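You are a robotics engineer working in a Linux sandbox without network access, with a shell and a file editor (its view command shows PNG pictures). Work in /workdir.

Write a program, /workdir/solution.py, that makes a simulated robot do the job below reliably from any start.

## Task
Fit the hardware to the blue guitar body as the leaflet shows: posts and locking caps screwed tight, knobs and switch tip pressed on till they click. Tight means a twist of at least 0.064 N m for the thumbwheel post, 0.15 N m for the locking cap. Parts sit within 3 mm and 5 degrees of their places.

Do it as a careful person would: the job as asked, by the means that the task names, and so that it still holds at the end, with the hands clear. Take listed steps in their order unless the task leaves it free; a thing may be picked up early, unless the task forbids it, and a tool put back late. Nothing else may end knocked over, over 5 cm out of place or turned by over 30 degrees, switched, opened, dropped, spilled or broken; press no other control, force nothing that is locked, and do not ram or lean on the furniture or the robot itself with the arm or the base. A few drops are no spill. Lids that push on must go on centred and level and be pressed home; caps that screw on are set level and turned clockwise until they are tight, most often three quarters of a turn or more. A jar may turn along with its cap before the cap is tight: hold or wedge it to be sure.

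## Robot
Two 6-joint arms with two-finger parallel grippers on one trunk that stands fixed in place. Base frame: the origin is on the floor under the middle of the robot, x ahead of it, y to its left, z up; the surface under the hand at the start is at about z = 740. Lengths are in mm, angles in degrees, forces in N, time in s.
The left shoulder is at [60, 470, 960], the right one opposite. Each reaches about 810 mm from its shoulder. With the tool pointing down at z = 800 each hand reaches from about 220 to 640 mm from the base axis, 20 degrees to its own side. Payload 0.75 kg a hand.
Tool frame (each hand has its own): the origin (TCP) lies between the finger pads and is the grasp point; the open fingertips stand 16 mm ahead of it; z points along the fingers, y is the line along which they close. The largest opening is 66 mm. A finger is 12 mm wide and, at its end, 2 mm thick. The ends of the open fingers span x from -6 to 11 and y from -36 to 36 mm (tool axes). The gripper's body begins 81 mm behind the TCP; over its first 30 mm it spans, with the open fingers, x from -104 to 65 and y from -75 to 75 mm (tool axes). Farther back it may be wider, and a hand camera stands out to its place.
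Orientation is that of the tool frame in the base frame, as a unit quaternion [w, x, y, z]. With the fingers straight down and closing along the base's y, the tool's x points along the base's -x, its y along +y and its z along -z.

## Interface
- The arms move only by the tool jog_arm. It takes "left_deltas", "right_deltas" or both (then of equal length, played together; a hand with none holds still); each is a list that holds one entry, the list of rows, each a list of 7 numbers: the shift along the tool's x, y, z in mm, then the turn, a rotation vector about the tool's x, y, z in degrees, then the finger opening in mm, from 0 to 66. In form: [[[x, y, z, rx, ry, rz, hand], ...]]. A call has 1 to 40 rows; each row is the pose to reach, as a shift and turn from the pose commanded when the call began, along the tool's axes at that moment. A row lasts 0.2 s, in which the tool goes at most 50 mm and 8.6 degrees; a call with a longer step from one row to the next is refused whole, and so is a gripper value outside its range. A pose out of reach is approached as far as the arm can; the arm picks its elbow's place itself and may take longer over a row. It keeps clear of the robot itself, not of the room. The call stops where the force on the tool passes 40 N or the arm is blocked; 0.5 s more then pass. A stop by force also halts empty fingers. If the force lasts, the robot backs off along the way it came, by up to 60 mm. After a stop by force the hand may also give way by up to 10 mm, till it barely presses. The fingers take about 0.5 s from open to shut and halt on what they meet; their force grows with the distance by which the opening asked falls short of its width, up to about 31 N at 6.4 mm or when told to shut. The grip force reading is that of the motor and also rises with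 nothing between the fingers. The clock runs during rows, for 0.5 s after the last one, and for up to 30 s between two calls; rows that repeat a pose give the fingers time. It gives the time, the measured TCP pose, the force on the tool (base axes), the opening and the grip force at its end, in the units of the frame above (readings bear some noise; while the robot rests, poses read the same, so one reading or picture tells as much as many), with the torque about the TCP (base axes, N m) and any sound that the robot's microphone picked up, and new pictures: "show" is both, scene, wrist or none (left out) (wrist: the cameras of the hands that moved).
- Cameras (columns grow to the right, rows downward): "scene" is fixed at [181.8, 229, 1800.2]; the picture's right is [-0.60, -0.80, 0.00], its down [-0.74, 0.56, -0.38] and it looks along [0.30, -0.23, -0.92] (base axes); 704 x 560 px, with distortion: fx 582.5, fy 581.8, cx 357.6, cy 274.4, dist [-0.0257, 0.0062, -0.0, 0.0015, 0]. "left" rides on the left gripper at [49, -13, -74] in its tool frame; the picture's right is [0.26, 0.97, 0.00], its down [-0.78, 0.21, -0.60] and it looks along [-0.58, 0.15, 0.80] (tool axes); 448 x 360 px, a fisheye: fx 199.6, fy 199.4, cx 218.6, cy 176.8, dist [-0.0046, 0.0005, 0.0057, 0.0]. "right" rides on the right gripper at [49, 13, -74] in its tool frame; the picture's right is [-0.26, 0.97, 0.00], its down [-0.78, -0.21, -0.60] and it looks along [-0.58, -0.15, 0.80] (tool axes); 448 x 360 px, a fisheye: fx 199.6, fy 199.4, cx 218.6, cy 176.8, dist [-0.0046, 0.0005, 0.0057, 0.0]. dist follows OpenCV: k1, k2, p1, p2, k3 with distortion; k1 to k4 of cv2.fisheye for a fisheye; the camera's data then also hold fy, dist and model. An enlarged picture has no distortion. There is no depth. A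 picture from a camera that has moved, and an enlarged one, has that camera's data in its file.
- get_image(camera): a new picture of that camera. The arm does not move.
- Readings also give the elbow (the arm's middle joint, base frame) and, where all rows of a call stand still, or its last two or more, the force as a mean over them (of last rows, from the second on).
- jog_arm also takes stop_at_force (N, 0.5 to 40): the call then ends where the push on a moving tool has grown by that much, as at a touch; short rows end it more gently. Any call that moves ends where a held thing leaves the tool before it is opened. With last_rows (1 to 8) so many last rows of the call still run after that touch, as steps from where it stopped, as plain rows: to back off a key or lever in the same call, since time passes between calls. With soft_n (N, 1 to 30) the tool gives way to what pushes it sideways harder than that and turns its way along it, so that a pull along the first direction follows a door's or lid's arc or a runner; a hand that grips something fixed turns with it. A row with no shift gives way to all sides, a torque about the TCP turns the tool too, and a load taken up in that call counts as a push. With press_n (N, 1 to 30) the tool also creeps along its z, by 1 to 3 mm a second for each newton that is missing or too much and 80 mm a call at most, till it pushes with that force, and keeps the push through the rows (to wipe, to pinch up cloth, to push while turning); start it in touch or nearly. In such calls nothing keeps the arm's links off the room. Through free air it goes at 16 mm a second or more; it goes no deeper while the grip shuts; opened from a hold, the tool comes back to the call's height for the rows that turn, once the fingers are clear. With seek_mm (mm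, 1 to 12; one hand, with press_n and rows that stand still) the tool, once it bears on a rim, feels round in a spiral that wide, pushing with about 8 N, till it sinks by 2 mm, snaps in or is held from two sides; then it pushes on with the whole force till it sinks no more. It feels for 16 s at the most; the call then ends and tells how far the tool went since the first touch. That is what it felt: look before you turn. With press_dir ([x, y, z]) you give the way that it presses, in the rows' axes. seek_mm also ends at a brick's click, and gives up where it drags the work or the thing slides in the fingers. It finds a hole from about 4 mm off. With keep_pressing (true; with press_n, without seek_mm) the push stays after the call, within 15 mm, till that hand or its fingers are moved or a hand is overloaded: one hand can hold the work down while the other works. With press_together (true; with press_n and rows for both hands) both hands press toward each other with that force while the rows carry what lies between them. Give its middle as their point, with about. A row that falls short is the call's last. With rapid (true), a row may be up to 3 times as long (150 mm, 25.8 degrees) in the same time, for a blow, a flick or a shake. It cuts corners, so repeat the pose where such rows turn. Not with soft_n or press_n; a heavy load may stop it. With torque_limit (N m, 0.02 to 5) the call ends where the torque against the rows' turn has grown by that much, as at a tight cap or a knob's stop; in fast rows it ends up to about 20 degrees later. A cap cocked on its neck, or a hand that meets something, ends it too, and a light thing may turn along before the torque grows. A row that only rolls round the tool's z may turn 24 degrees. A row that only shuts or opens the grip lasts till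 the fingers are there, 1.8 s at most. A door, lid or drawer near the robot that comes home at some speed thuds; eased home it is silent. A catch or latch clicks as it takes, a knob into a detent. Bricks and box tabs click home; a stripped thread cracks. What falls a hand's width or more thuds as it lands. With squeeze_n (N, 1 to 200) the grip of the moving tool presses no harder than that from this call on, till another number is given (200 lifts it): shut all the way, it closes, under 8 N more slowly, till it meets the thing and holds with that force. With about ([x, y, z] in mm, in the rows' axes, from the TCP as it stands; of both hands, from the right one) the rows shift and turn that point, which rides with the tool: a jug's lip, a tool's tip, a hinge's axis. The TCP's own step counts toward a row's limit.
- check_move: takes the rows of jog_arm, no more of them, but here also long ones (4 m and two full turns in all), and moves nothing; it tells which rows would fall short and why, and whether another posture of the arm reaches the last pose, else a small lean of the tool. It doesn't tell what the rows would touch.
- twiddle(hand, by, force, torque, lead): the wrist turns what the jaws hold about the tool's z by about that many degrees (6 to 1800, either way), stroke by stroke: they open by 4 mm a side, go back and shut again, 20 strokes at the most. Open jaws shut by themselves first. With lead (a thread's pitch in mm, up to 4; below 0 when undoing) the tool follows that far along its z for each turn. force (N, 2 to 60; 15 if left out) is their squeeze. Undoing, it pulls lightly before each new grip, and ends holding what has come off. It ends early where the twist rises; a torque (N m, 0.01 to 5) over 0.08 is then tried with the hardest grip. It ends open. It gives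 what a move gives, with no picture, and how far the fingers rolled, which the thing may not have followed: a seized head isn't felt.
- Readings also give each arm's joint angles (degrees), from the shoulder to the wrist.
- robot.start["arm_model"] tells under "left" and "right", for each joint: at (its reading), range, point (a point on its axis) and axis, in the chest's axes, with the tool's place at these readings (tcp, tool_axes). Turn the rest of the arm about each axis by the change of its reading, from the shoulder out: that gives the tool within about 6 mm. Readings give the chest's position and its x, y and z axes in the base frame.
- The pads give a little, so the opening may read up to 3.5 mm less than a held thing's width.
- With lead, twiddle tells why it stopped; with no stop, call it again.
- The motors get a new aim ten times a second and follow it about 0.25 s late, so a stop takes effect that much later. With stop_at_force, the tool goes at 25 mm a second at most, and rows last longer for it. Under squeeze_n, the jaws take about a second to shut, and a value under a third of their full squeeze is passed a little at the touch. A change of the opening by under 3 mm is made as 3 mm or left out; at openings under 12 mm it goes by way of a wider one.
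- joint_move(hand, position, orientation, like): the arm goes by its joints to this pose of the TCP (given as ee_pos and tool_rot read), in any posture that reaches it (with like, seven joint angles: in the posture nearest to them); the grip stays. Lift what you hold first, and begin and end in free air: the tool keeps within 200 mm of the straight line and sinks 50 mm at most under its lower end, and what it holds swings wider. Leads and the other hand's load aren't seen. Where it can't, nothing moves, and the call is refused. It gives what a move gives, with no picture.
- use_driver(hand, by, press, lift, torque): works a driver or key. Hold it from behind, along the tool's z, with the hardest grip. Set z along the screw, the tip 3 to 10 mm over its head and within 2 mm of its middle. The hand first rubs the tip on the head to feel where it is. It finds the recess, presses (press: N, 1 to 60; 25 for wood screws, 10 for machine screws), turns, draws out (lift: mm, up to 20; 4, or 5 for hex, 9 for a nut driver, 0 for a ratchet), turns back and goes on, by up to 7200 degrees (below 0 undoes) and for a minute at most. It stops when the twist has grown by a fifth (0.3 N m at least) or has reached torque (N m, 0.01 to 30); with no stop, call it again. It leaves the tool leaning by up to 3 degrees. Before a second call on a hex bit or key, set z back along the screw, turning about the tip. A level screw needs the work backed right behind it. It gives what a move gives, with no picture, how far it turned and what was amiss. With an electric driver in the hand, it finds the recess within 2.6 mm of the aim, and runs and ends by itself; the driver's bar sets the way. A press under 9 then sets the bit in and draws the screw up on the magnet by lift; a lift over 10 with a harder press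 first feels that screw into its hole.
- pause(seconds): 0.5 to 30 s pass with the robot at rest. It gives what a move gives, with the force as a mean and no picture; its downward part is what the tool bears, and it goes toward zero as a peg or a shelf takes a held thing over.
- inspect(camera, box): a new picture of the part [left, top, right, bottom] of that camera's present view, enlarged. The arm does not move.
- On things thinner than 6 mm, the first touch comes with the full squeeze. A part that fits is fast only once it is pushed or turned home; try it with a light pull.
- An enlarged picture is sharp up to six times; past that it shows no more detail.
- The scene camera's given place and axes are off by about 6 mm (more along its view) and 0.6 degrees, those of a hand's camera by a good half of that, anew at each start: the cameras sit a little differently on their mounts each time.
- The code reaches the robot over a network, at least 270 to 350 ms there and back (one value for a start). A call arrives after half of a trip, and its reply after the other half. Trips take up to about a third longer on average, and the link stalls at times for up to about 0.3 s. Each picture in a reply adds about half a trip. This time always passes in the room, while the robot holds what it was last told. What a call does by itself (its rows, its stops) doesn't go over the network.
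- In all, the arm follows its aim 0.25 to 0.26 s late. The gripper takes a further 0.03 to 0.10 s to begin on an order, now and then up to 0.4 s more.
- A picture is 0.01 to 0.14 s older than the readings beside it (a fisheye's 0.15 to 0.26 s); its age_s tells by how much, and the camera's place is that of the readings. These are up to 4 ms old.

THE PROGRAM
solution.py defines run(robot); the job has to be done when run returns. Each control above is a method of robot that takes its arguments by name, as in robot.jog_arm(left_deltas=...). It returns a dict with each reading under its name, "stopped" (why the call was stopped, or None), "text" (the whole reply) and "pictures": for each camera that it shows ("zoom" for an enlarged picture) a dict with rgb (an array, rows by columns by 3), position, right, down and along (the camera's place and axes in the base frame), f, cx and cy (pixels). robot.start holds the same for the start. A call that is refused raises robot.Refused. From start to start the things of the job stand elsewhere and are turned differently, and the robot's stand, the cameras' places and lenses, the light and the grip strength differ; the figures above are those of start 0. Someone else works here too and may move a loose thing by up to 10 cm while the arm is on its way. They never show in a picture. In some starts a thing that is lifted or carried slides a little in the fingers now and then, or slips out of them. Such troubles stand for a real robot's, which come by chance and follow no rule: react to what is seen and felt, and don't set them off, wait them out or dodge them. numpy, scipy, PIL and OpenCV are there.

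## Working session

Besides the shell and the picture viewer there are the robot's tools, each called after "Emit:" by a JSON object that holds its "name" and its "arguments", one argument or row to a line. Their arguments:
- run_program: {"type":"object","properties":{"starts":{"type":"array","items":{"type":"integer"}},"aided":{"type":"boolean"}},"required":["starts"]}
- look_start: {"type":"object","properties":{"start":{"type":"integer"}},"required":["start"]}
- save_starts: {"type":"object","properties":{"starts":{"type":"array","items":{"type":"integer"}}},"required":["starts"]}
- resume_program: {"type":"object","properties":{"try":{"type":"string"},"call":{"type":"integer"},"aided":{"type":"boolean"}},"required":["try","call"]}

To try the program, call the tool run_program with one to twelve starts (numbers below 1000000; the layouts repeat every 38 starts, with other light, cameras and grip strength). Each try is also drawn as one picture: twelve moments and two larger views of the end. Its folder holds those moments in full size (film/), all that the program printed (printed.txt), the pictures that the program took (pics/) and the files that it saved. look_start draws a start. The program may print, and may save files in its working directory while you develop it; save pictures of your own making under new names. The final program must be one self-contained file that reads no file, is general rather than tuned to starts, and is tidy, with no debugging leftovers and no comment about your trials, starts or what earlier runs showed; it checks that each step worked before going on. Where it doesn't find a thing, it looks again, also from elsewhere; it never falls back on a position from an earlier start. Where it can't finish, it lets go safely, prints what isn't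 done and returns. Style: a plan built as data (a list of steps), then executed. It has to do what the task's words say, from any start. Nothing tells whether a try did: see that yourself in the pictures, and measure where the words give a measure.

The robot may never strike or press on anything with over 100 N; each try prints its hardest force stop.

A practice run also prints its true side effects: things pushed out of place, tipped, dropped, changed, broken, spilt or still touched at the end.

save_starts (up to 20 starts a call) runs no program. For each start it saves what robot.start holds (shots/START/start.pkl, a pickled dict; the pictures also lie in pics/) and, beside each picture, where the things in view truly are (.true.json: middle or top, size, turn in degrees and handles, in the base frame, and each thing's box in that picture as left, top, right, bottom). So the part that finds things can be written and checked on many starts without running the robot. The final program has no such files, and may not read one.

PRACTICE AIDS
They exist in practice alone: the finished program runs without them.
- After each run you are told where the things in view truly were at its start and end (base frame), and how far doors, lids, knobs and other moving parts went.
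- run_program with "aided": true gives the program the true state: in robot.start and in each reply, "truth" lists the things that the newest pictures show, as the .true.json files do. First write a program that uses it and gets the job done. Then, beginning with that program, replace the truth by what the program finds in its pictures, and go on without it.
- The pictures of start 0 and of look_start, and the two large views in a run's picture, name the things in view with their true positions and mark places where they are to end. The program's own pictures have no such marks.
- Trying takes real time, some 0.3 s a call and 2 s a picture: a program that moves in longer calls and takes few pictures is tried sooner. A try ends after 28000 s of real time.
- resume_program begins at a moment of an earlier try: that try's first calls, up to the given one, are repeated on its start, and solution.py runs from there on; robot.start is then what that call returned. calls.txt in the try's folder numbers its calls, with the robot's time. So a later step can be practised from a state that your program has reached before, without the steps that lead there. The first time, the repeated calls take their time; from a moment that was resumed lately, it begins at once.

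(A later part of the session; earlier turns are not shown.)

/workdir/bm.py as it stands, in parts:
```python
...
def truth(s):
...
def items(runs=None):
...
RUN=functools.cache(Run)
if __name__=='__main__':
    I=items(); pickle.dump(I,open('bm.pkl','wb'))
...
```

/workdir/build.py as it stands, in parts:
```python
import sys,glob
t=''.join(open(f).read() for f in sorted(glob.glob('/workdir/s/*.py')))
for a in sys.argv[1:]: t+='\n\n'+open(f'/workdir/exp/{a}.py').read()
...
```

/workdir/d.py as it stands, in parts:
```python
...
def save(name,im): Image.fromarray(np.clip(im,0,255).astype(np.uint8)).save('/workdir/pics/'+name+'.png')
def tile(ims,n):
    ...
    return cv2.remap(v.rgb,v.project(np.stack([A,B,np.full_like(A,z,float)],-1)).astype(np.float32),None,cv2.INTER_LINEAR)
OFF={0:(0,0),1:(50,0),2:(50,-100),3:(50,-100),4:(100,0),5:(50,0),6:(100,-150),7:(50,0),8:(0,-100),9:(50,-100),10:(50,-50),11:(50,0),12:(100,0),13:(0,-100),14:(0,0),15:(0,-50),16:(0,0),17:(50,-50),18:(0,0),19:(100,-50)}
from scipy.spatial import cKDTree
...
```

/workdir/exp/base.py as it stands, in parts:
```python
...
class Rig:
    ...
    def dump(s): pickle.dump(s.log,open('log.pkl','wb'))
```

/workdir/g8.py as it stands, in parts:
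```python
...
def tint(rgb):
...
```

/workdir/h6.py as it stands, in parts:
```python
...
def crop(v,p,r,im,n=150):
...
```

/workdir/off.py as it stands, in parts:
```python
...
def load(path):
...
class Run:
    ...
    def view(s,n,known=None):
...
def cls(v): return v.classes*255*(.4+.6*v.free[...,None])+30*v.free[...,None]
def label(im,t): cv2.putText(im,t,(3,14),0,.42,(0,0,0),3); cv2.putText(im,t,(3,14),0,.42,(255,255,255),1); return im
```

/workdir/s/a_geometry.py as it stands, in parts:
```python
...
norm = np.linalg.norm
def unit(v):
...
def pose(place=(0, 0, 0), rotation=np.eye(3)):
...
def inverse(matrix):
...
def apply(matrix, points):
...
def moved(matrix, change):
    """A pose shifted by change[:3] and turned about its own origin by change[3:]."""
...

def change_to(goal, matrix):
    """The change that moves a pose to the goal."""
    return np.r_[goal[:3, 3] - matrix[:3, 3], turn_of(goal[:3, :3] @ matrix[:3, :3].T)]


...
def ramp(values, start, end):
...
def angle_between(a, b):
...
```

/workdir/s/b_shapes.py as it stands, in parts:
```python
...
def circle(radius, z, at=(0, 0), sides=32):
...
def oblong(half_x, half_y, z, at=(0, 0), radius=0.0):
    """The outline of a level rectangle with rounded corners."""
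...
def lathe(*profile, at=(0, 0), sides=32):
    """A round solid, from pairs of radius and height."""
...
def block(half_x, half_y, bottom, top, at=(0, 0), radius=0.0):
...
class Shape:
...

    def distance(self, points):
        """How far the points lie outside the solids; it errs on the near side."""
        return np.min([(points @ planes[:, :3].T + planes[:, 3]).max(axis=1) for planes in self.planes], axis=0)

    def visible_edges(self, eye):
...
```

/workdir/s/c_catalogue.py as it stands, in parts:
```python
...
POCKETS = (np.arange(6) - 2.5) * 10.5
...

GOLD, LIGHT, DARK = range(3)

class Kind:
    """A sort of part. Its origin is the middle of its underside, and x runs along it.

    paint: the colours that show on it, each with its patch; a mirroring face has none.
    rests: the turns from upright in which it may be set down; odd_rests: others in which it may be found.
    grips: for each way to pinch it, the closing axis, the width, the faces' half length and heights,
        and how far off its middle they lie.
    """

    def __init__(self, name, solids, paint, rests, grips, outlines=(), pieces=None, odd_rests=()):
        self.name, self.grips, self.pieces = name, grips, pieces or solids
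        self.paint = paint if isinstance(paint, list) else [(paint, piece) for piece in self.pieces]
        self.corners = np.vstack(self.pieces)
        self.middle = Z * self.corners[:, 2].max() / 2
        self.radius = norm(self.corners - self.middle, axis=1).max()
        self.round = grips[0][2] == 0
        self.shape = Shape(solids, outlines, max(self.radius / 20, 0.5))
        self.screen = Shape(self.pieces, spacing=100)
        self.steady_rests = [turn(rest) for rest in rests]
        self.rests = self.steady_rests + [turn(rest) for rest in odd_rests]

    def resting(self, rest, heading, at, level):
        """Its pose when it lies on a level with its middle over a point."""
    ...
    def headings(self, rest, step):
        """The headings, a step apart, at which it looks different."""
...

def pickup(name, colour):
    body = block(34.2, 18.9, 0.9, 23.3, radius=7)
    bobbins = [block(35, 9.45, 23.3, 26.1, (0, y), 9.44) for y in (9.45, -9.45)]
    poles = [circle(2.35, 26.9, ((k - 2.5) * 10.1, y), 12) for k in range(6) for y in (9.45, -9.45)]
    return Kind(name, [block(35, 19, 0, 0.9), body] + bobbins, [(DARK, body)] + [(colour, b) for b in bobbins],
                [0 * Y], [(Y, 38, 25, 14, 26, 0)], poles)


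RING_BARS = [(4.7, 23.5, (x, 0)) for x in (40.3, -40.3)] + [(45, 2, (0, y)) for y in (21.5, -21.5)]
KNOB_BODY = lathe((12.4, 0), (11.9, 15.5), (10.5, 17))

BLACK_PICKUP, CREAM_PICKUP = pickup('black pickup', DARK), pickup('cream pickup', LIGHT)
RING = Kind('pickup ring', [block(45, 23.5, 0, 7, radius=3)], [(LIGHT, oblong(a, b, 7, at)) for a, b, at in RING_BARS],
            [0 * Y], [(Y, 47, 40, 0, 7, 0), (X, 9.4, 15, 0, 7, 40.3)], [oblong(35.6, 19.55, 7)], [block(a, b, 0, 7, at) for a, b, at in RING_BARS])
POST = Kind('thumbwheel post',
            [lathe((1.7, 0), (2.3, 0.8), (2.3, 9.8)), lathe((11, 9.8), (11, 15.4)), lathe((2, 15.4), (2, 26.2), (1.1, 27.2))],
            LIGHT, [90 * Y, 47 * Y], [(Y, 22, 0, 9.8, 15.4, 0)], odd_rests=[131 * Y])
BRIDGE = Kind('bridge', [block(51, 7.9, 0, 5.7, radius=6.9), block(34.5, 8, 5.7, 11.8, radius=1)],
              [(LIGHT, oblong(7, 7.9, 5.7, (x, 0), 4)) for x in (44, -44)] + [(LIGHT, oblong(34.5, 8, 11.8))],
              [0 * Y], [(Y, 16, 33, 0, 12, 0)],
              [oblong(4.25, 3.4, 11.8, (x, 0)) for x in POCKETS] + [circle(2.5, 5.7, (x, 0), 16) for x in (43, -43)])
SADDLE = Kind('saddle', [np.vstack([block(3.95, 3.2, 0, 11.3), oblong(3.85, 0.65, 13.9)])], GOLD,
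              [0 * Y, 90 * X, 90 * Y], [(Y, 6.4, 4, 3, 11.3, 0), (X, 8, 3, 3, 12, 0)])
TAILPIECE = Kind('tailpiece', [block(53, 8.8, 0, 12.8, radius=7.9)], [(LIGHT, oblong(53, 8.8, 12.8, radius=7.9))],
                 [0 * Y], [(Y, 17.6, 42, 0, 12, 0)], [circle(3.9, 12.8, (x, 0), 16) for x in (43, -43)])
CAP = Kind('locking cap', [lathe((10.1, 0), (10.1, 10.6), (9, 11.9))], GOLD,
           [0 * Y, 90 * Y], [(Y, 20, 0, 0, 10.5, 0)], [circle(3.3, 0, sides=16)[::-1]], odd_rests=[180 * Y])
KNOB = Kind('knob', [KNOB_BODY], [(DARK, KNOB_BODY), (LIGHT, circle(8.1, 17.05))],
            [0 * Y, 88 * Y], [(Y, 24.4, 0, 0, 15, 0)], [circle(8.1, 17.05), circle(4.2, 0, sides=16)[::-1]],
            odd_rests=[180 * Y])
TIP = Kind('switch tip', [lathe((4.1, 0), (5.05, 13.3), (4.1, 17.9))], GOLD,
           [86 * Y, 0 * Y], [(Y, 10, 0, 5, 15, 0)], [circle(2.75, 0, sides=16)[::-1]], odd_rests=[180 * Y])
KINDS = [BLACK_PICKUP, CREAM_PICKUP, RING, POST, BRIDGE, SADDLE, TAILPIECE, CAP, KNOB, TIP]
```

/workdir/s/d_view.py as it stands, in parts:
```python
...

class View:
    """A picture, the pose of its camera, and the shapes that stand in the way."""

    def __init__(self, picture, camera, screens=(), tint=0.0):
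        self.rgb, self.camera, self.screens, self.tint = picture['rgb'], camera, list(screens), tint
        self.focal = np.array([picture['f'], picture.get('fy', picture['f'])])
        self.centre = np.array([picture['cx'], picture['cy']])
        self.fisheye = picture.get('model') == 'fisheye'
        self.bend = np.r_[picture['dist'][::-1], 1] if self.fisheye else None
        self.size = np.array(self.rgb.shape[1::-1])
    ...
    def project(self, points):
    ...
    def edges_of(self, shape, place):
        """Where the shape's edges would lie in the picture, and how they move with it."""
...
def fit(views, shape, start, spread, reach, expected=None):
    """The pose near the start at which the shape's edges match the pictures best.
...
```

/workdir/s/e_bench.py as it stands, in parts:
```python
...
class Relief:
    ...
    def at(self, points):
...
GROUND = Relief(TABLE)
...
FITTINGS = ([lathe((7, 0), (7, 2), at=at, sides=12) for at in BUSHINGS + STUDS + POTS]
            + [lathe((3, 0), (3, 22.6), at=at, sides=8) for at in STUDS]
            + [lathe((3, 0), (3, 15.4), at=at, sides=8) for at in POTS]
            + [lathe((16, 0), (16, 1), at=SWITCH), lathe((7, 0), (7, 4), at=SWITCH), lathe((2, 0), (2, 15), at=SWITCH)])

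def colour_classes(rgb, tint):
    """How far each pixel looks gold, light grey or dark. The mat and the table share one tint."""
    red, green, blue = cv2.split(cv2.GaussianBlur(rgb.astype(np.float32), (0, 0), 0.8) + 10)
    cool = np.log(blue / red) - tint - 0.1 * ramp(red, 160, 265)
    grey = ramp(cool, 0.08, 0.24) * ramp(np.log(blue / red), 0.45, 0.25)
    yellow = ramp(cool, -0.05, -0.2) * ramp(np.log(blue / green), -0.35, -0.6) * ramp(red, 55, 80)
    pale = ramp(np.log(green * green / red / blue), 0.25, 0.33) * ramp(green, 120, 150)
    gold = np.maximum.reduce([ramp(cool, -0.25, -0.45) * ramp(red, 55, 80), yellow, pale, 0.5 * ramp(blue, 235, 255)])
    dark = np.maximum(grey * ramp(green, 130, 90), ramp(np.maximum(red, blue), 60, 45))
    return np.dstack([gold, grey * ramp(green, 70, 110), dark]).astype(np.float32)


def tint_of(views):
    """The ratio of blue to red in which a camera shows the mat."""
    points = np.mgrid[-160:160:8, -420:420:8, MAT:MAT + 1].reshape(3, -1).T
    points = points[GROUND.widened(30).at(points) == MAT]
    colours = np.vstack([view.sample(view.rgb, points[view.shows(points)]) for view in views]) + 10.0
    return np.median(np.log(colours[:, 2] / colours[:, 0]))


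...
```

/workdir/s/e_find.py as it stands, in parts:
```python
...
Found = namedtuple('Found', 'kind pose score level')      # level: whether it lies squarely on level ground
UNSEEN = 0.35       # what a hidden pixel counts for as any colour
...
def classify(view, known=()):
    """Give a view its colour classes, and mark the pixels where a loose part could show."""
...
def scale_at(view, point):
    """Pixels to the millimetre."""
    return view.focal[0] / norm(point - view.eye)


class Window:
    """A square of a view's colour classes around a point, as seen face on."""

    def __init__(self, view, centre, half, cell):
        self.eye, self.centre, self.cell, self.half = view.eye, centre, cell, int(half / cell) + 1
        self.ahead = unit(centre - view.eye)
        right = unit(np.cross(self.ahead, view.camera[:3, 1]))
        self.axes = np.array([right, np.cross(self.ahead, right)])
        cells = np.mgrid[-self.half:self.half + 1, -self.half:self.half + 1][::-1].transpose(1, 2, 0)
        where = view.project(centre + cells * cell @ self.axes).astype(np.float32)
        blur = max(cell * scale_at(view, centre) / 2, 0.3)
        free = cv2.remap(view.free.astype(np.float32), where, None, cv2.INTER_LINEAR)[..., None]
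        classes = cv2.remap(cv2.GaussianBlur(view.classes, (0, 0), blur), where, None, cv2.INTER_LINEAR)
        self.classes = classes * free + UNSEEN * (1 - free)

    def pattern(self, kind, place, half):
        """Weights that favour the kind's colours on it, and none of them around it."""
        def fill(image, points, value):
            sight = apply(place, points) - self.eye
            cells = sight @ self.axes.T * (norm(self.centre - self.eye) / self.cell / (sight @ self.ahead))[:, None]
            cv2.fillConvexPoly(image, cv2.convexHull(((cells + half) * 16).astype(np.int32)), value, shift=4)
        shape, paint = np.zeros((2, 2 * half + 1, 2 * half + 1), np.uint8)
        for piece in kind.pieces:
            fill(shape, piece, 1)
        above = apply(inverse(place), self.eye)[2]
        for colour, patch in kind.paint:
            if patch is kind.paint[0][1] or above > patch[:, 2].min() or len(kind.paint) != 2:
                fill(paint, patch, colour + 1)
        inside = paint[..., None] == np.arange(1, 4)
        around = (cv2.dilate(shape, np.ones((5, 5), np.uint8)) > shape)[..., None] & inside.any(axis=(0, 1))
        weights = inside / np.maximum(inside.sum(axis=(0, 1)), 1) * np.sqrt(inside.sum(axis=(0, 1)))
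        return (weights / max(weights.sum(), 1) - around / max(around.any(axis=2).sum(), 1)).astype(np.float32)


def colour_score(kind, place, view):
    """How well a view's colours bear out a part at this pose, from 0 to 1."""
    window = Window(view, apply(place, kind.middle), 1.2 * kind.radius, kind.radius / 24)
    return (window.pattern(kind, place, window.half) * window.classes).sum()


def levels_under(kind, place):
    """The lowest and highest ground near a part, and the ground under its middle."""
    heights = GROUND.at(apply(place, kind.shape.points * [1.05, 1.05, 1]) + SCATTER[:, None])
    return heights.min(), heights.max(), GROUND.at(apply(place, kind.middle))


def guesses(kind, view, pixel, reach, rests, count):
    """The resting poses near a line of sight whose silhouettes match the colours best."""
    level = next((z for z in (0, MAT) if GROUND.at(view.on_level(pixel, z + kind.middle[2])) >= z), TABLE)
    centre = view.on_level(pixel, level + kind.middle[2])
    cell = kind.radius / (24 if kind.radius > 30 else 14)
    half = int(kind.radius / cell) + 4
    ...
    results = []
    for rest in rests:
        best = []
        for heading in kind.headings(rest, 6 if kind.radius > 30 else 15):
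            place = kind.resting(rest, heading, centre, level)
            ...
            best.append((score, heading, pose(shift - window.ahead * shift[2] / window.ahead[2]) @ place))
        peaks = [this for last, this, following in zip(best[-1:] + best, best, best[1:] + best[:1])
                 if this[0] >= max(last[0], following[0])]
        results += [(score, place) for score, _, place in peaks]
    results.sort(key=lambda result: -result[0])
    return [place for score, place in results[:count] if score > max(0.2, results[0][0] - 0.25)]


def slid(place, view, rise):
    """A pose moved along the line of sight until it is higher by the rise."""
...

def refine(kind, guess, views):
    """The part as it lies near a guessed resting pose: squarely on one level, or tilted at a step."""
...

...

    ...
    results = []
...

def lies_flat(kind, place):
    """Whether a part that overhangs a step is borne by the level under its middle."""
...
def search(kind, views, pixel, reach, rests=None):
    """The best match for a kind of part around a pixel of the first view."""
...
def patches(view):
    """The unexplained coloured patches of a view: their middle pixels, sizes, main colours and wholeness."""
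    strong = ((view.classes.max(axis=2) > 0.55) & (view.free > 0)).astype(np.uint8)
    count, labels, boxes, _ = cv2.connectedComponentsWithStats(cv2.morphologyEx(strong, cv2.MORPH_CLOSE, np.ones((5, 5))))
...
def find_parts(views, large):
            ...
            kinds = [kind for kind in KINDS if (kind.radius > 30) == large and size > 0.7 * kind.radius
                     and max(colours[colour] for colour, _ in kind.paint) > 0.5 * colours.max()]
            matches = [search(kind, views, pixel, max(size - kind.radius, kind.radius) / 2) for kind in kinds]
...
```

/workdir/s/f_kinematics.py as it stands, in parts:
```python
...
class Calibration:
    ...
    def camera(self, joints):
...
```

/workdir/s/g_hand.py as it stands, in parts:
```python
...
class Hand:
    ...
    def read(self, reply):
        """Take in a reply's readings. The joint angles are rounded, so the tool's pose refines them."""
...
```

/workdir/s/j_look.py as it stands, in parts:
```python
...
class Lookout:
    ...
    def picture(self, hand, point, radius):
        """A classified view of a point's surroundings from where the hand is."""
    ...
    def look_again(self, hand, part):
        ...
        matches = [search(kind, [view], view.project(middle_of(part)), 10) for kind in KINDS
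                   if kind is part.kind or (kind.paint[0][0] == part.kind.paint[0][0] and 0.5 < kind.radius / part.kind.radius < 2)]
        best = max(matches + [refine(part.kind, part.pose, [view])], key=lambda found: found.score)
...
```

View /workdir/pics/a.png

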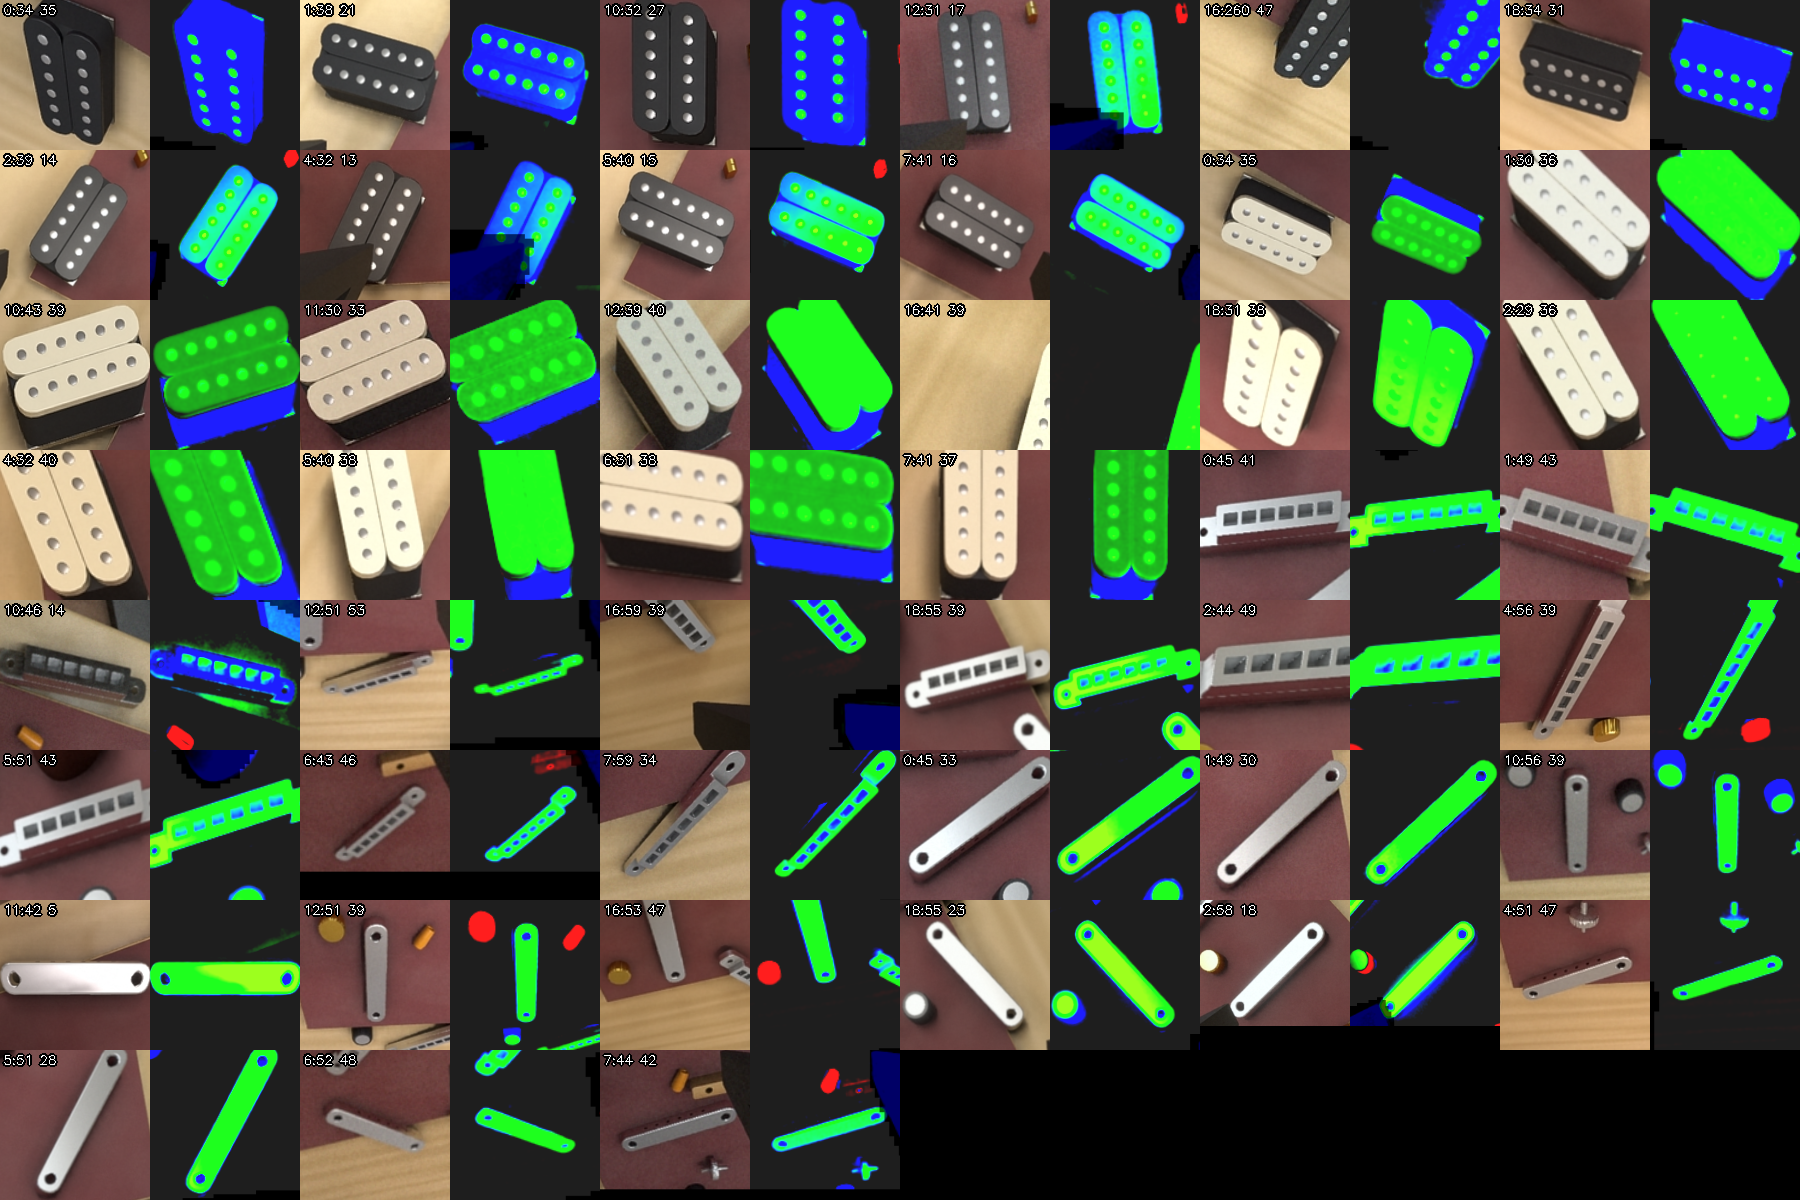

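```bash
cd /workdir; sed -i 's/16:(0,0)/16:(50,0)/' d.py; grep -H "calibrated right" runs/009_*/dev.txt | sed 's/ \+/ /g' | cut -c6-70; python3 bm.py >/dev/null; cat > bn.py <<'E'
"""recognition benchmark: bn.py kinds(comma) [stride]"""
from bm import *
import multiprocessing as mp, collections
cv2.setNumThreads(1)
I=pickle.load(open('bm.pkl','rb'))
def one(i):
    run,n,k,p,tilt,yaw,sc,sl=I[i]; v=RUN(run).view(n); t=time.process_time()
    if 'coarser' in globals(): v=coarser(v,p)
    classify(v,FITTINGS); kind=KINDS[k]
    out=[search(c,[v],v.project(p),max(10,kind.radius/3)) for c in KINDS if (c.radius>30)==(kind.radius>30)]
    return i,[(KINDS.index(f.kind),f.pose,f.score) for f in out],time.process_time()-t
def chosen(ks,most):
    out=[]
    for k in ks:
        L=[i for i,it in enumerate(I) if it[2]==k and it[6]>1.0]; out+=L[::max(1,len(L)//most)]
    return out
if __name__=='__main__':
    ks=list(map(int,sys.argv[1].split(','))); R=mp.Pool(2).map(one,chosen(ks,int(sys.argv[2]))); pickle.dump(R,open('bn.pkl','wb'))
    for k in ks:
        rows=[]; conf=collections.Counter()
        for i,out,t in R:
            run,n,kk,p,tilt,yaw,sc,sl=I[i]
            if kk!=k: continue
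            me=next(o for o in out if o[0]==k); other=max((o for o in out if o[0]!=k),key=lambda o:o[2])
            e=apply(me[1],KINDS[k].middle)-p; dt=abs(angle_between(me[1][:3,2],Z)-tilt)
            rows.append((me[2],me[2]-other[2],norm(e[:2]),abs(e[2]),dt,t))
            if other[2]>me[2]: conf[KINDS[other[0]].name]+=1
        r=np.array(rows); print(f'{KINDS[k].name:16} n{len(r)} score',np.percentile(r[:,0],[5,25,50]),'margin',np.percentile(r[:,1],[5,25,50]),'xy>5:',(r[:,2]>5).sum(),'z>3:',(r[:,3]>3).sum(),'tilt>7:',(r[:,4]>7).sum(),'t %.2f'%r[:,5].mean(),dict(conf))
E
time python3 bn.py 0,1,2,3,4,5,6,7,8,9 40
```

```text
009_start0/dev.txt:[13 46] calibrated right 8 [ 44.28 -64.22 -1.9
009_start1/dev.txt:[12 41] calibrated right 7 [ -3.15 -62.46 -0.5
009_start10/dev.txt:[13 46] calibrated right 8 [ -4.1 -13.59 -2.3
009_start11/dev.txt:[12 42] calibrated right 7 [ -3.75 -66.31 -1.
009_start12/dev.txt:[12 42] calibrated right 7 [-52.57 -64.53 -0.
009_start16/dev.txt:[13 47] calibrated right 8 [ -0.81 -62.23 -1.
009_start18/dev.txt:[13 46] calibrated right 8 [ 45.48 -62.47 -2.
009_start2/dev.txt:[13 47] calibrated right 8 [-12.02 32.8 -1.2 -
009_start4/dev.txt:[12 41] calibrated right 7 [-53.65 -63.86 -0.9
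009_start5/dev.txt:[12 41] calibrated right 7 [-11.32 -66.44 -1.8
009_start6/dev.txt:[13 48] calibrated right 8 [-46.83 83.34 -2.32
009_start7/dev.txt:[12 42] calibrated right 7 [ -5.09 -63.54 -1.7
black pickup     n20 score [0.56 0.64 0.71] margin [-0.15  0.08  0.2 ] xy>5: 0 z>3: 0 tilt>7: 0 t 0.55 {'cream pickup': 5}
cream pickup     n25 score [0.55 0.68 0.71] margin [0.14 0.23 0.34] xy>5: 2 z>3: 5 tilt>7: 2 t 0.65 {}
pickup ring      n40 score [0.65 0.7  0.77] margin [0.36 0.41 0.49] xy>5: 0 z>3: 0 tilt>7: 0 t 0.43 {}
thumbwheel post  n46 score [0.35 0.4  0.48] margin [0.11 0.19 0.24] xy>5: 9 z>3: 2 tilt>7: 12 t 0.49 {}
bridge           n16 score [0.47 0.64 0.75] margin [-0.02  0.11  0.13] xy>5: 1 z>3: 2 tilt>7: 2 t 0.49 {'black pickup': 1}
saddle           n42 score [0.61 0.67 0.73] margin [0.1  0.13 0.2 ] xy>5: 1 z>3: 0 tilt>7: 0 t 0.49 {}
tailpiece        n31 score [0.73 0.77 0.8 ] margin [0.14 0.2  0.24] xy>5: 0 z>3: 3 tilt>7: 4 t 0.48 {}
locking cap      n43 score [0.32 0.67 0.74] margin [-0.1   0.23  0.36] xy>5: 2 z>3: 8 tilt>7: 9 t 0.52 {'thumbwheel post': 2, 'saddle': 1}
knob             n46 score [0.45 0.62 0.69] margin [-0.03  0.2   0.32] xy>5: 4 z>3: 7 tilt>7: 2 t 0.49 {'thumbwheel post': 4}
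switch tip       n57 score [0.58 0.67 0.74] margin [0.06 0.19 0.25] xy>5: 2 z>3: 2 tilt>7: 2 t 0.50 {'knob': 2}
real	1m41.538s
user	3m11.454s
sys	0m2.101s
```

```bash
cd /workdir; cat > h7.py <<'E'
from bm import *
import collections
D=collections.defaultdict(list)
for s in range(20):
    for k,p,t,y in truth(s):
        h=GROUND.at(p[:2]+np.array([[0,0],[1,0],[-1,0],[0,1],[0,-1]])*k.radius)
        if t not in(0,90) or (t==90 and k is not POST): D[k.name].append((s,t,round(p[2])))
for k in D: print(k,*['%d:%d/%d'%x for x in D[k]])
E
python3 h7.py; cat > h8.py <<'E'
from h6 import *
R=pickle.load(open('bn.pkl','rb')); ims=[]
for i,out,t in R:
    run,n,k,p,tilt,yaw,sc,sl=I[i]
    if k not in map(int,sys.argv[1].split(',')): continue
    me=next(o for o in out if o[0]==k); other=max((o for o in out if o[0]!=k),key=lambda o:o[2]); e=apply(me[1],KINDS[k].middle)-p; tl=angle_between(me[1][:3,2],Z)
    if me[2]<other[2]+.03 or me[2]<.42 or norm(e[:2])>6 or (abs(tl-tilt)>8):
        v=RUN(run).view(n,FITTINGS); r=KINDS[k].radius*1.5; im=v.rgb.copy()
        for u in v.edges_of(KINDS[k].shape,me[1]).pixels: cv2.circle(im,tuple(u.round().astype(int)),int(sc/5),(0,255,0),-1)
        ims+=[label(crop(v,p,r,im),f'{run[9:]}:{n} {me[2]:.2f} t{tl:.0f}/{tilt}'),label(crop(v,p,r,cls(v)[...,:3]),f'{KINDS[other[0]].name[-5:]} {other[2]:.2f} s{sl:.0f} x{sc:.0f}')]
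print(len(ims)//2); save('a',tile(ims[:96],12))
E
python3 h8.py 3,7,8,9
```

```text
black pickup 0:8/-35 1:9/-34 9:9/-34 11:9/-34 14:9/-34 15:10/-35 18:13/-34
pickup ring 1:9/-42 4:7/-44
thumbwheel post 2:47/-43 10:131/-34
locking cap 2:33/-43 4:29/-43 4:88/-43 11:180/-47 19:33/-43
cream pickup 3:8/-34 5:9/-35 10:8/-34 12:13/-31
bridge 7:10/-40 10:35/-43 12:9/-42 13:10/-39 16:11/-38
tailpiece 15:8/-41
37
```

View /workdir/pics/a.png

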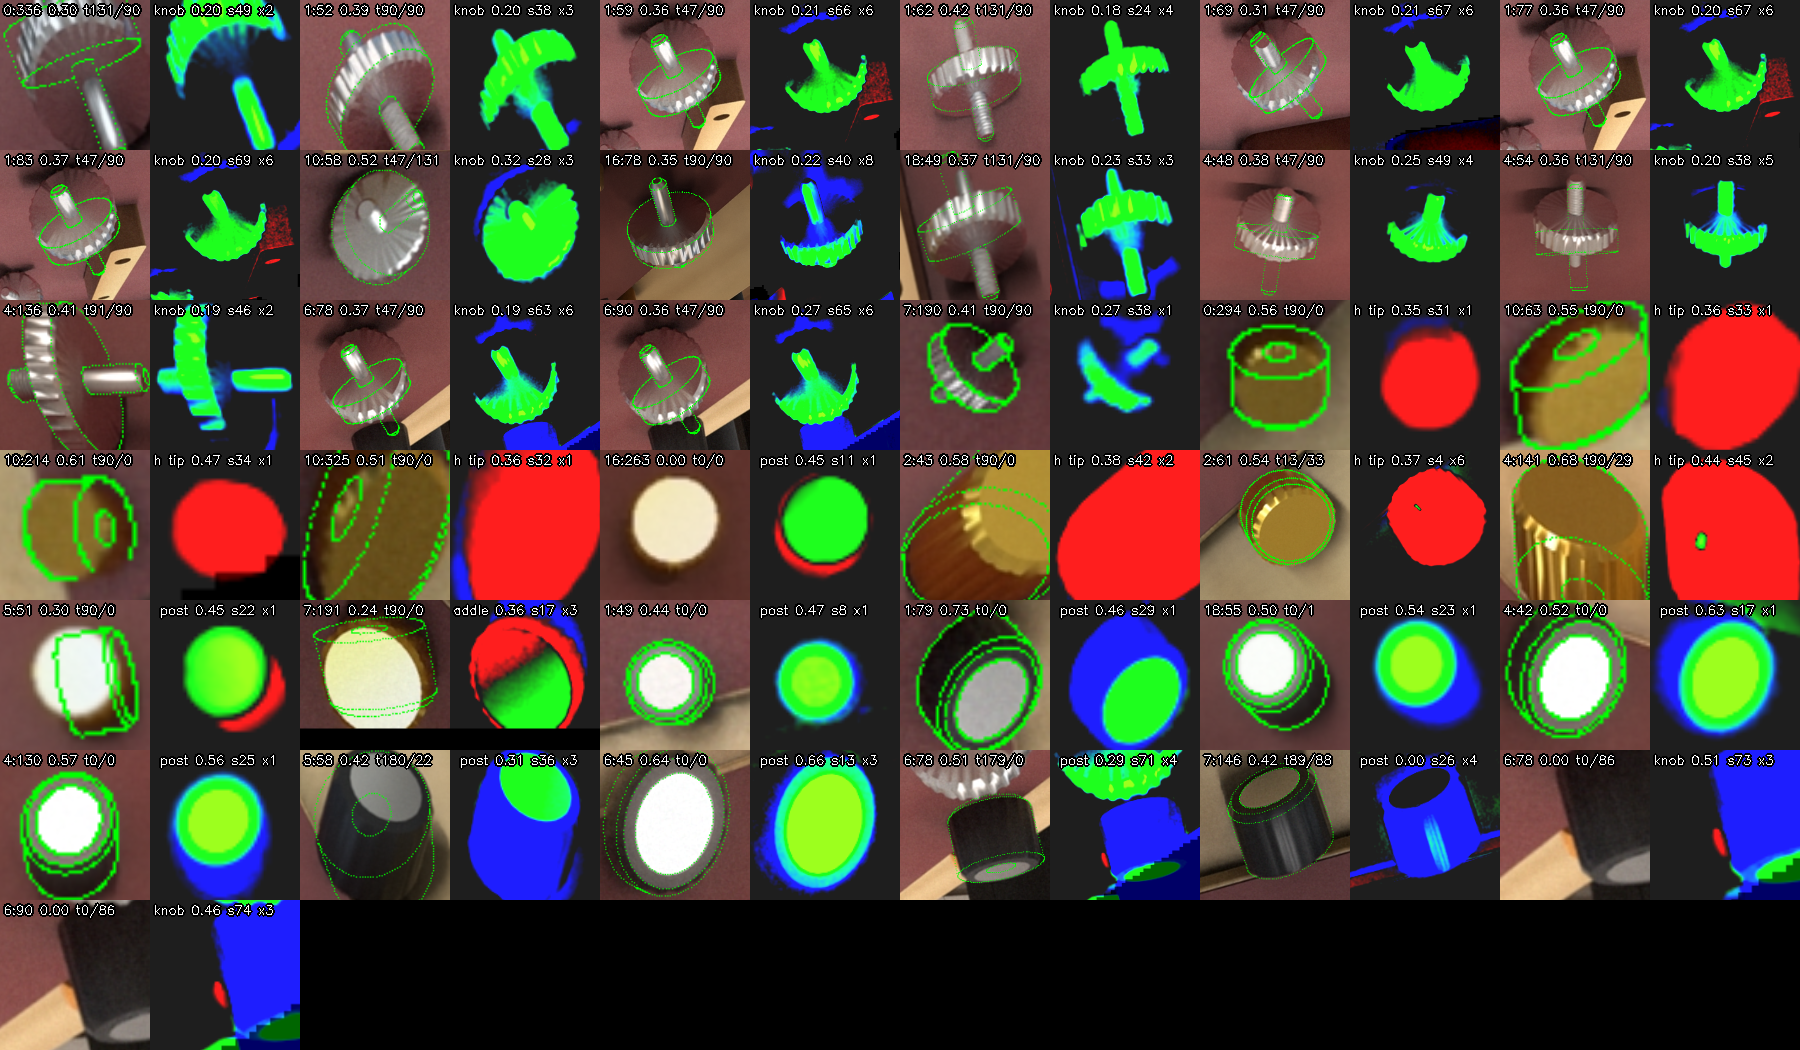

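```bash
cd /workdir; cp -r s /tmp/s_009; cat > ed.py <<'E'
def sub(f,a,b):
    f='/workdir/s/'+f+'.py'; t=open(f).read(); assert t.count(a)==1,(f,a,t.count(a)); open(f,'w').write(t.replace(a,b))
def between(f,a,b,new):
    f='/workdir/s/'+f+'.py'; t=open(f).read(); assert t.count(a)==1,(f,a,t.count(a)); i=t.index(a); j=t.index(b,i+1) if b else len(t); open(f,'w').write(t[:i]+new+t[j:])
E
python3 - <<'E'
from ed import *
sub('b_shapes','''    def distance(self, points):
        """How far the points lie outside the solids; it errs on the near side."""
        return np.min([(points @ planes[:, :3].T + planes[:, 3]).max(axis=1) for planes in self.planes], axis=0)
''','''    def cast(self, eye, rays):
        """For each ray from the eye, the solid that it meets first (-1 for none) and the normal there."""
        nearest, solids, normals = np.full(len(rays), np.inf), np.full(len(rays), -1), np.zeros_like(rays)
        for number, planes in enumerate(self.planes):
            rate = planes[:, :3] @ rays.T + 1e-12
            crossing = -(planes[:, :3] @ eye + planes[:, 3])[:, None] / rate
            entries, leave = np.where(rate < 0, crossing, 0), np.where(rate < 0, np.inf, crossing).min(axis=0)
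            hit = np.flatnonzero(entries.max(axis=0) < np.minimum(leave, nearest))
            nearest[hit], solids[hit] = entries[:, hit].max(axis=0), number
            normals[hit] = planes[entries[:, hit].argmax(axis=0), :3]
        return solids, normals
''')
between('c_catalogue','GOLD, LIGHT, DARK = range(3)','    rests: the turns','''GOLD, LIGHT, DARK, CHROME, PART = range(5)      # colour classes; PART is any of them


class Kind:
    """A sort of part. Its origin is the middle of its underside, and x runs along it.

    paint: its colour, or pairs of a colour and a coarse convex piece.
''')
between('c_catalogue','    def __init__(self, name, solids, paint','        self.middle =','''    def __init__(self, name, solids, paint, rests, grips, outlines=(), odd_rests=()):
        self.name, self.grips = name, grips
        self.colours, self.pieces = zip(*paint) if isinstance(paint, list) else ((paint,) * len(solids), solids)
        self.corners = np.vstack(self.pieces)
''')
between('c_catalogue','def pickup(name','KINDS =','''def pickup(name, colour):
    bobbins = [block(35, 9.45, 23.3, 26.1, (0, y), 9.44) for y in (9.45, -9.45)]
    poles = [circle(2.35, 26.9, ((k - 2.5) * 10.1, y), 12) for k in range(6) for y in (9.45, -9.45)]
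    body = block(34.2, 18.9, 0.9, 23.3, radius=7)
    return Kind(name, [block(35, 19, 0, 0.9), body, *bobbins],
                [(DARK, block(34.2, 18.9, 0, 23.3, radius=7)), (colour, block(35, 18.9, 23.3, 26.1, radius=9.4))],
                [0 * Y], [(Y, 38, 25, 14, 26, 0)], poles)


RING_BARS = [block(4.7, 23.5, 0, 7, (x, 0)) for x in (40.3, -40.3)] + [block(45, 2, 0, 7, (0, y)) for y in (21.5, -21.5)]
POST_PROFILE = [((1.7, 0), (2.3, 0.8), (2.3, 9.8)), ((11, 9.8), (11, 15.4)), ((2, 15.4), (2, 26.2), (1.1, 27.2))]

BLACK_PICKUP, CREAM_PICKUP = pickup('black pickup', DARK), pickup('cream pickup', LIGHT)
RING = Kind('pickup ring', [block(45, 23.5, 0, 7, radius=3)], [(LIGHT, bar) for bar in RING_BARS],
            [0 * Y], [(Y, 47, 40, 0, 7, 0), (X, 9.4, 15, 0, 7, 40.3)], [oblong(35.6, 19.55, 7)])
POST = Kind('thumbwheel post', [lathe(*profile) for profile in POST_PROFILE],
            [(CHROME, lathe((radius, low), (radius, high), sides=sides))
             for radius, low, high, sides in ((2.3, 0, 9.8, 8), (11, 9.8, 15.4, 20), (2, 15.4, 27.2, 8))],
            [90 * Y, 47 * Y], [(Y, 22, 0, 9.8, 15.4, 0)], odd_rests=[131 * Y])
BRIDGE = Kind('bridge', [block(51, 7.9, 0, 5.7, radius=6.9), block(34.5, 8, 5.7, 11.8, radius=1)], CHROME,
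              [0 * Y], [(Y, 16, 33, 0, 12, 0)],
              [oblong(4.25, 3.4, 11.8, (x, 0)) for x in POCKETS] + [circle(2.5, 5.7, (x, 0), 16) for x in (43, -43)])
SADDLE = Kind('saddle', [np.vstack([block(3.95, 3.2, 0, 11.3), oblong(3.85, 0.65, 13.9)])], GOLD,
              [0 * Y, 90 * X, 90 * Y], [(Y, 6.4, 4, 3, 11.3, 0), (X, 8, 3, 3, 12, 0)])
TAILPIECE = Kind('tailpiece', [block(53, 8.8, 0, 12.8, radius=7.9)], CHROME,
                 [0 * Y], [(Y, 17.6, 42, 0, 12, 0)], [circle(3.9, 12.8, (x, 0), 16) for x in (43, -43)])
CAP = Kind('locking cap', [lathe((10.1, 0), (10.1, 10.6), (9, 11.9))], [(GOLD, lathe((10.1, 0), (10.1, 11.9), sides=20))],
           [0 * Y, 90 * Y], [(Y, 20, 0, 0, 10.5, 0)], [circle(3.3, 0, sides=16)[::-1]], odd_rests=[180 * Y])
KNOB = Kind('knob', [lathe((12.4, 0), (11.9, 15.5), (10.5, 17))],
            [(DARK, lathe((12.4, 0), (11.7, 16.8), sides=20)), (CHROME, lathe((8.1, 16.8), (8.1, 17), sides=12))],
            [0 * Y, 88 * Y], [(Y, 24.4, 0, 0, 15, 0)], [circle(8.1, 17.05), circle(4.2, 0, sides=16)[::-1]],
            odd_rests=[180 * Y])
TIP = Kind('switch tip', [lathe((4.1, 0), (5.05, 13.3), (4.1, 17.9))],
           [(GOLD, lathe((4.1, 0), (5.05, 13.3), (4.1, 17.9), sides=12))],
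           [86 * Y, 0 * Y], [(Y, 10, 0, 5, 15, 0)], [circle(2.75, 0, sides=16)[::-1]], odd_rests=[180 * Y])
''')
between('e_bench','def colour_classes','def tint_of','''def colour_classes(rgb, tint):
    """How far each pixel belongs to each colour class. The mat and the table share one tint."""
    red, green, blue = cv2.split(cv2.GaussianBlur(rgb.astype(np.float32), (0, 0), 0.8) + 10)
    cool = np.log(blue / red) - tint - 0.1 * ramp(red, 160, 265)
    grey = ramp(cool, 0.08, 0.24) * ramp(np.log(blue / red), 0.45, 0.25)
    yellow = ramp(cool, -0.05, -0.2) * ramp(np.log(blue / green), -0.35, -0.6) * ramp(red, 55, 80)
    pale = ramp(np.log(green * green / red / blue), 0.25, 0.33) * ramp(green, 120, 150)
    glare = 0.7 * ramp(green, 225, 245) * ramp(blue, 185, 205)
    gold = np.maximum.reduce([ramp(cool, -0.25, -0.45) * ramp(red, 55, 80), yellow, pale, glare])
    dark = np.maximum(grey * ramp(green, 160, 125), ramp(np.maximum(red, blue), 60, 45))
    classes = [gold, grey * ramp(green, 115, 150), dark, grey * ramp(green, 35, 80), np.maximum(gold, grey)]
    return np.dstack(classes).astype(np.float32)


''')
between('e_find','class Window:','def levels_under','''class Window:
    """A square of a view's colour classes around a point, as seen face on."""

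    def __init__(self, view, centre, half, cell):
        self.eye, self.centre, self.cell, self.half = view.eye, centre, cell, int(half / cell) + 1
        self.ahead = unit(centre - view.eye)
        right = unit(np.cross(self.ahead, view.camera[:3, 1]))
        self.axes = np.array([right, np.cross(self.ahead, right)])
        where = view.project(self.points(self.half)).astype(np.float32)
        blur = max(cell * scale_at(view, centre) / 2, 0.3)
        free = cv2.remap(view.free.astype(np.float32), where, None, cv2.INTER_LINEAR)
        self.classes = [cv2.remap(cv2.GaussianBlur(layer, (0, 0), blur), where, None, cv2.INTER_LINEAR) * free
                        + UNSEEN * (1 - free) for layer in cv2.split(view.classes)]

    def points(self, half):
        return self.centre + np.mgrid[-half:half + 1, -half:half + 1][::-1].transpose(1, 2, 0) * self.cell @ self.axes

    def scores(self, kind, place, half):
        """For each shift of a part, how well its colours show on it and no part shows around it.

        Where chrome mirrors the bench it looks like the bench, so it does not count there.
        """
        rays = unit(self.points(half) - self.eye).reshape(-1, 3)
        pieces, normals = kind.screen.cast(apply(inverse(place), self.eye), rays @ place[:3, :3])
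        normals = normals @ place[:3, :3].T
        mirrored = rays[:, 2] - 2 * (rays * normals).sum(axis=1) * normals[:, 2] < 0.1
        paint = np.take([*kind.colours, -1], pieces)
        paint = np.where(mirrored & (paint == CHROME), -2, paint).reshape(2 * half + 1, -1)
        paint[(paint == -1) & (cv2.dilate((paint != -1).astype(np.uint8), np.ones((5, 5))) > 0)] = PART
        areas = {colour: (paint == colour).sum() + 1 for colour in (*kind.colours, PART)}
        total = sum(np.sqrt(areas[colour]) for colour in set(kind.colours))
        return sum(cv2.matchTemplate(self.classes[colour], (paint == colour).astype(np.float32), cv2.TM_CCORR)
                   / (-area if colour == PART else np.sqrt(area) * total) for colour, area in areas.items())

    def best(self, kind, place, half):
        """The best score of a part, and its pose for that, shifted on the level."""
        _, score, _, cells = cv2.minMaxLoc(self.scores(kind, place, half))
        shift = (np.array(cells) + half - self.half) * self.cell @ self.axes
        return score, pose(shift - self.ahead * shift[2] / self.ahead[2]) @ place


def colour_score(kind, place, view):
    """How well a view's colours bear out a part at this pose, from 0 to 1."""
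    window = Window(view, apply(place, kind.middle), 1.2 * kind.radius, kind.radius / 24)
    return window.scores(kind, place, window.half)[0, 0]


''')
between('e_find','        best = []\n','        peaks =','''        best = [window.best(kind, kind.resting(rest, heading, centre, level), half)
                for heading in kind.headings(rest, 6 if kind.radius > 30 else 15)]
''')
sub('e_find','''        peaks = [this for last, this, following in zip(best[-1:] + best, best, best[1:] + best[:1])
                 if this[0] >= max(last[0], following[0])]
        results += [(score, place) for score, _, place in peaks]
''','''        results += [this for last, this, following in zip(best[-1:] + best, best, best[1:] + best[:1])
                    if this[0] >= max(last[0], following[0])]
''')
between('e_find','def refine(kind','def lies_flat','''def rise_to_rest(kind, place):
    """How far a part has to rise so that it just touches the ground."""
    points = apply(place, kind.shape.points)
    return (GROUND.at(points) - points[:, 2]).max()


def tipped(kind, place):
    """The poses in which a part may lie that has tipped over a step near it."""
    middle, ring = apply(place, kind.middle), circle(kind.radius, 0)
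    downhill = -unit(GROUND.at(middle + ring) @ ring)
    angles = [min(range(0, 50, 3), key=lambda angle: rise_to_rest(kind, moved_about(place, middle, np.r_[
        downhill * shift, np.cross(Z, downhill) * angle]))) for shift in (0, 4)]
    angles = {angles[0], angles[1] if abs(angles[1] - angles[0]) > 9 else angles[0]} - {0}
    return [moved_about(place, middle, np.r_[0, 0, 0, np.cross(Z, downhill) * angle]) for angle in angles]


def refine(kind, guess, views):
    """The part as it lies near a guessed resting pose: squarely on one level, or tipped at a step."""
    def result(found, level):
        colours = np.mean([colour_score(kind, found.pose, view) for view in views])
        return Found(kind, found.pose, (found.score + colours) / 2 - 0.02 * (not level), level)

    reach = np.clip(0.15 * kind.radius * scale_at(views[0], guess[:3, 3]), 3, 12)
    low, high, under = levels_under(kind, guess)
    results = []
    for level in {low, high, under}:
        start = slid(guess, views[0], level - apply(guess, kind.corners)[:, 2].min())
        if level in levels_under(kind, start):
            found = fit(views, kind.shape, start, [4, 4, 0.3, 0.3, 0.3, 10], reach)
            results.append(result(found, len(set(levels_under(kind, found.pose))) == 1 or lies_flat(kind, found.pose)))
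    for start in tipped(kind, guess) if high > low else []:
        for spread in ([4, 4, 2, 8, 8, 10], [2, 2, 1, 4, 4, 5]):
            rise = np.clip(rise_to_rest(kind, start), *np.array([low, high]) - apply(start, kind.corners)[:, 2].min())
            start = (found := fit(views, kind.shape, slid(start, views[0], rise), spread, reach)).pose
        results.append(result(found, False))
    return max(results, key=lambda found: found.score, default=Found(kind, guess, 0, False))


''')
sub('a_geometry','def change_to(goal','''def moved_about(matrix, point, change):
    """A pose turned about a point by change[3:], and shifted by change[:3]."""
    return moved(pose(point), change) @ pose(-point) @ matrix


def change_to(goal''')
sub('e_find','strong = ((view.classes.max(axis=2) > 0.55)','strong = ((view.classes[..., PART] > 0.55)')
sub('e_find','max(colours[colour] for colour, _ in kind.paint) > 0.5 * colours.max()','colours[list(kind.colours)].max() > 0.4 * colours[PART]')
sub('j_look','kind.paint[0][0] == part.kind.paint[0][0]','kind.colours[0] == part.kind.colours[0]')
between('d_view','class View:','class View:' if 0 else '    """A picture, the pose','''def shrunk(picture, factor):
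    """An enlarged picture at a coarser scale."""
    size = 4 * round(len(picture['rgb']) * min(factor, 1) / 4)
    factor = size / len(picture['rgb'])
    return {**picture, 'rgb': cv2.resize(picture['rgb'], (size, size), interpolation=cv2.INTER_AREA), 'f': picture['f'] * factor,
            'cx': (picture['cx'] + 0.5) * factor - 0.5, 'cy': (picture['cy'] + 0.5) * factor - 0.5}


class View:
''')
E
cat >> off.py <<'E'
def coarser(v,p,finest=float(os.environ.get('FINE',4))):
    w=View(shrunk({'rgb':v.rgb,'f':v.focal[0],'cx':v.centre[0],'cy':v.centre[1]},finest/scale_at(v,p)),v.camera,v.screens,v.tint); w.tool=v.tool; return w
def cls(v): return np.dstack([v.classes[...,0],np.maximum(v.classes[...,1],.5*v.classes[...,3]),v.classes[...,2]])*255*(.4+.6*v.free[...,None])+30*v.free[...,None]
E
python3 - <<'E'
from ed import *
sub('e_find','''    return view.focal[0] / norm(point - view.eye)''','''    sight = point - view.eye
    return view.focal[0] / (norm(sight) if view.fisheye else max(sight @ view.camera[:3, 2], norm(sight) / 3))''')
E
time python3 bn.py 0,1,2,3,4,5,6,7,8,9 40
```

```text
black pickup     n20 score [0.66 0.7  0.73] margin [0.21 0.26 0.28] xy>5: 0 z>3: 0 tilt>7: 0 t 0.63 {}
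cream pickup     n25 score [0.57 0.67 0.7 ] margin [0.08 0.19 0.34] xy>5: 2 z>3: 4 tilt>7: 1 t 0.69 {}
pickup ring      n40 score [0.6  0.64 0.7 ] margin [0.3  0.38 0.42] xy>5: 0 z>3: 0 tilt>7: 0 t 0.55 {}
thumbwheel post  n46 score [0.55 0.65 0.67] margin [0.3  0.4  0.42] xy>5: 3 z>3: 0 tilt>7: 1 t 0.50 {}
bridge           n16 score [0.59 0.71 0.77] margin [0.02 0.1  0.16] xy>5: 0 z>3: 2 tilt>7: 2 t 0.59 {'tailpiece': 1}
saddle           n42 score [0.62 0.68 0.72] margin [0.09 0.15 0.19] xy>5: 1 z>3: 0 tilt>7: 0 t 0.53 {}
tailpiece        n31 score [0.66 0.76 0.79] margin [0.17 0.24 0.28] xy>5: 0 z>3: 0 tilt>7: 0 t 0.57 {}
locking cap      n43 score [0.54 0.69 0.75] margin [0.13 0.33 0.38] xy>5: 1 z>3: 2 tilt>7: 3 t 0.57 {'thumbwheel post': 2}
knob             n46 score [0.53 0.65 0.75] margin [0.15 0.27 0.38] xy>5: 1 z>3: 5 tilt>7: 2 t 0.51 {}
switch tip       n57 score [0.56 0.64 0.71] margin [0.03 0.18 0.23] xy>5: 3 z>3: 5 tilt>7: 2 t 0.57 {'locking cap': 1, 'knob': 2}
real	1m57.254s
user	3m32.903s
sys	0m2.860s
```

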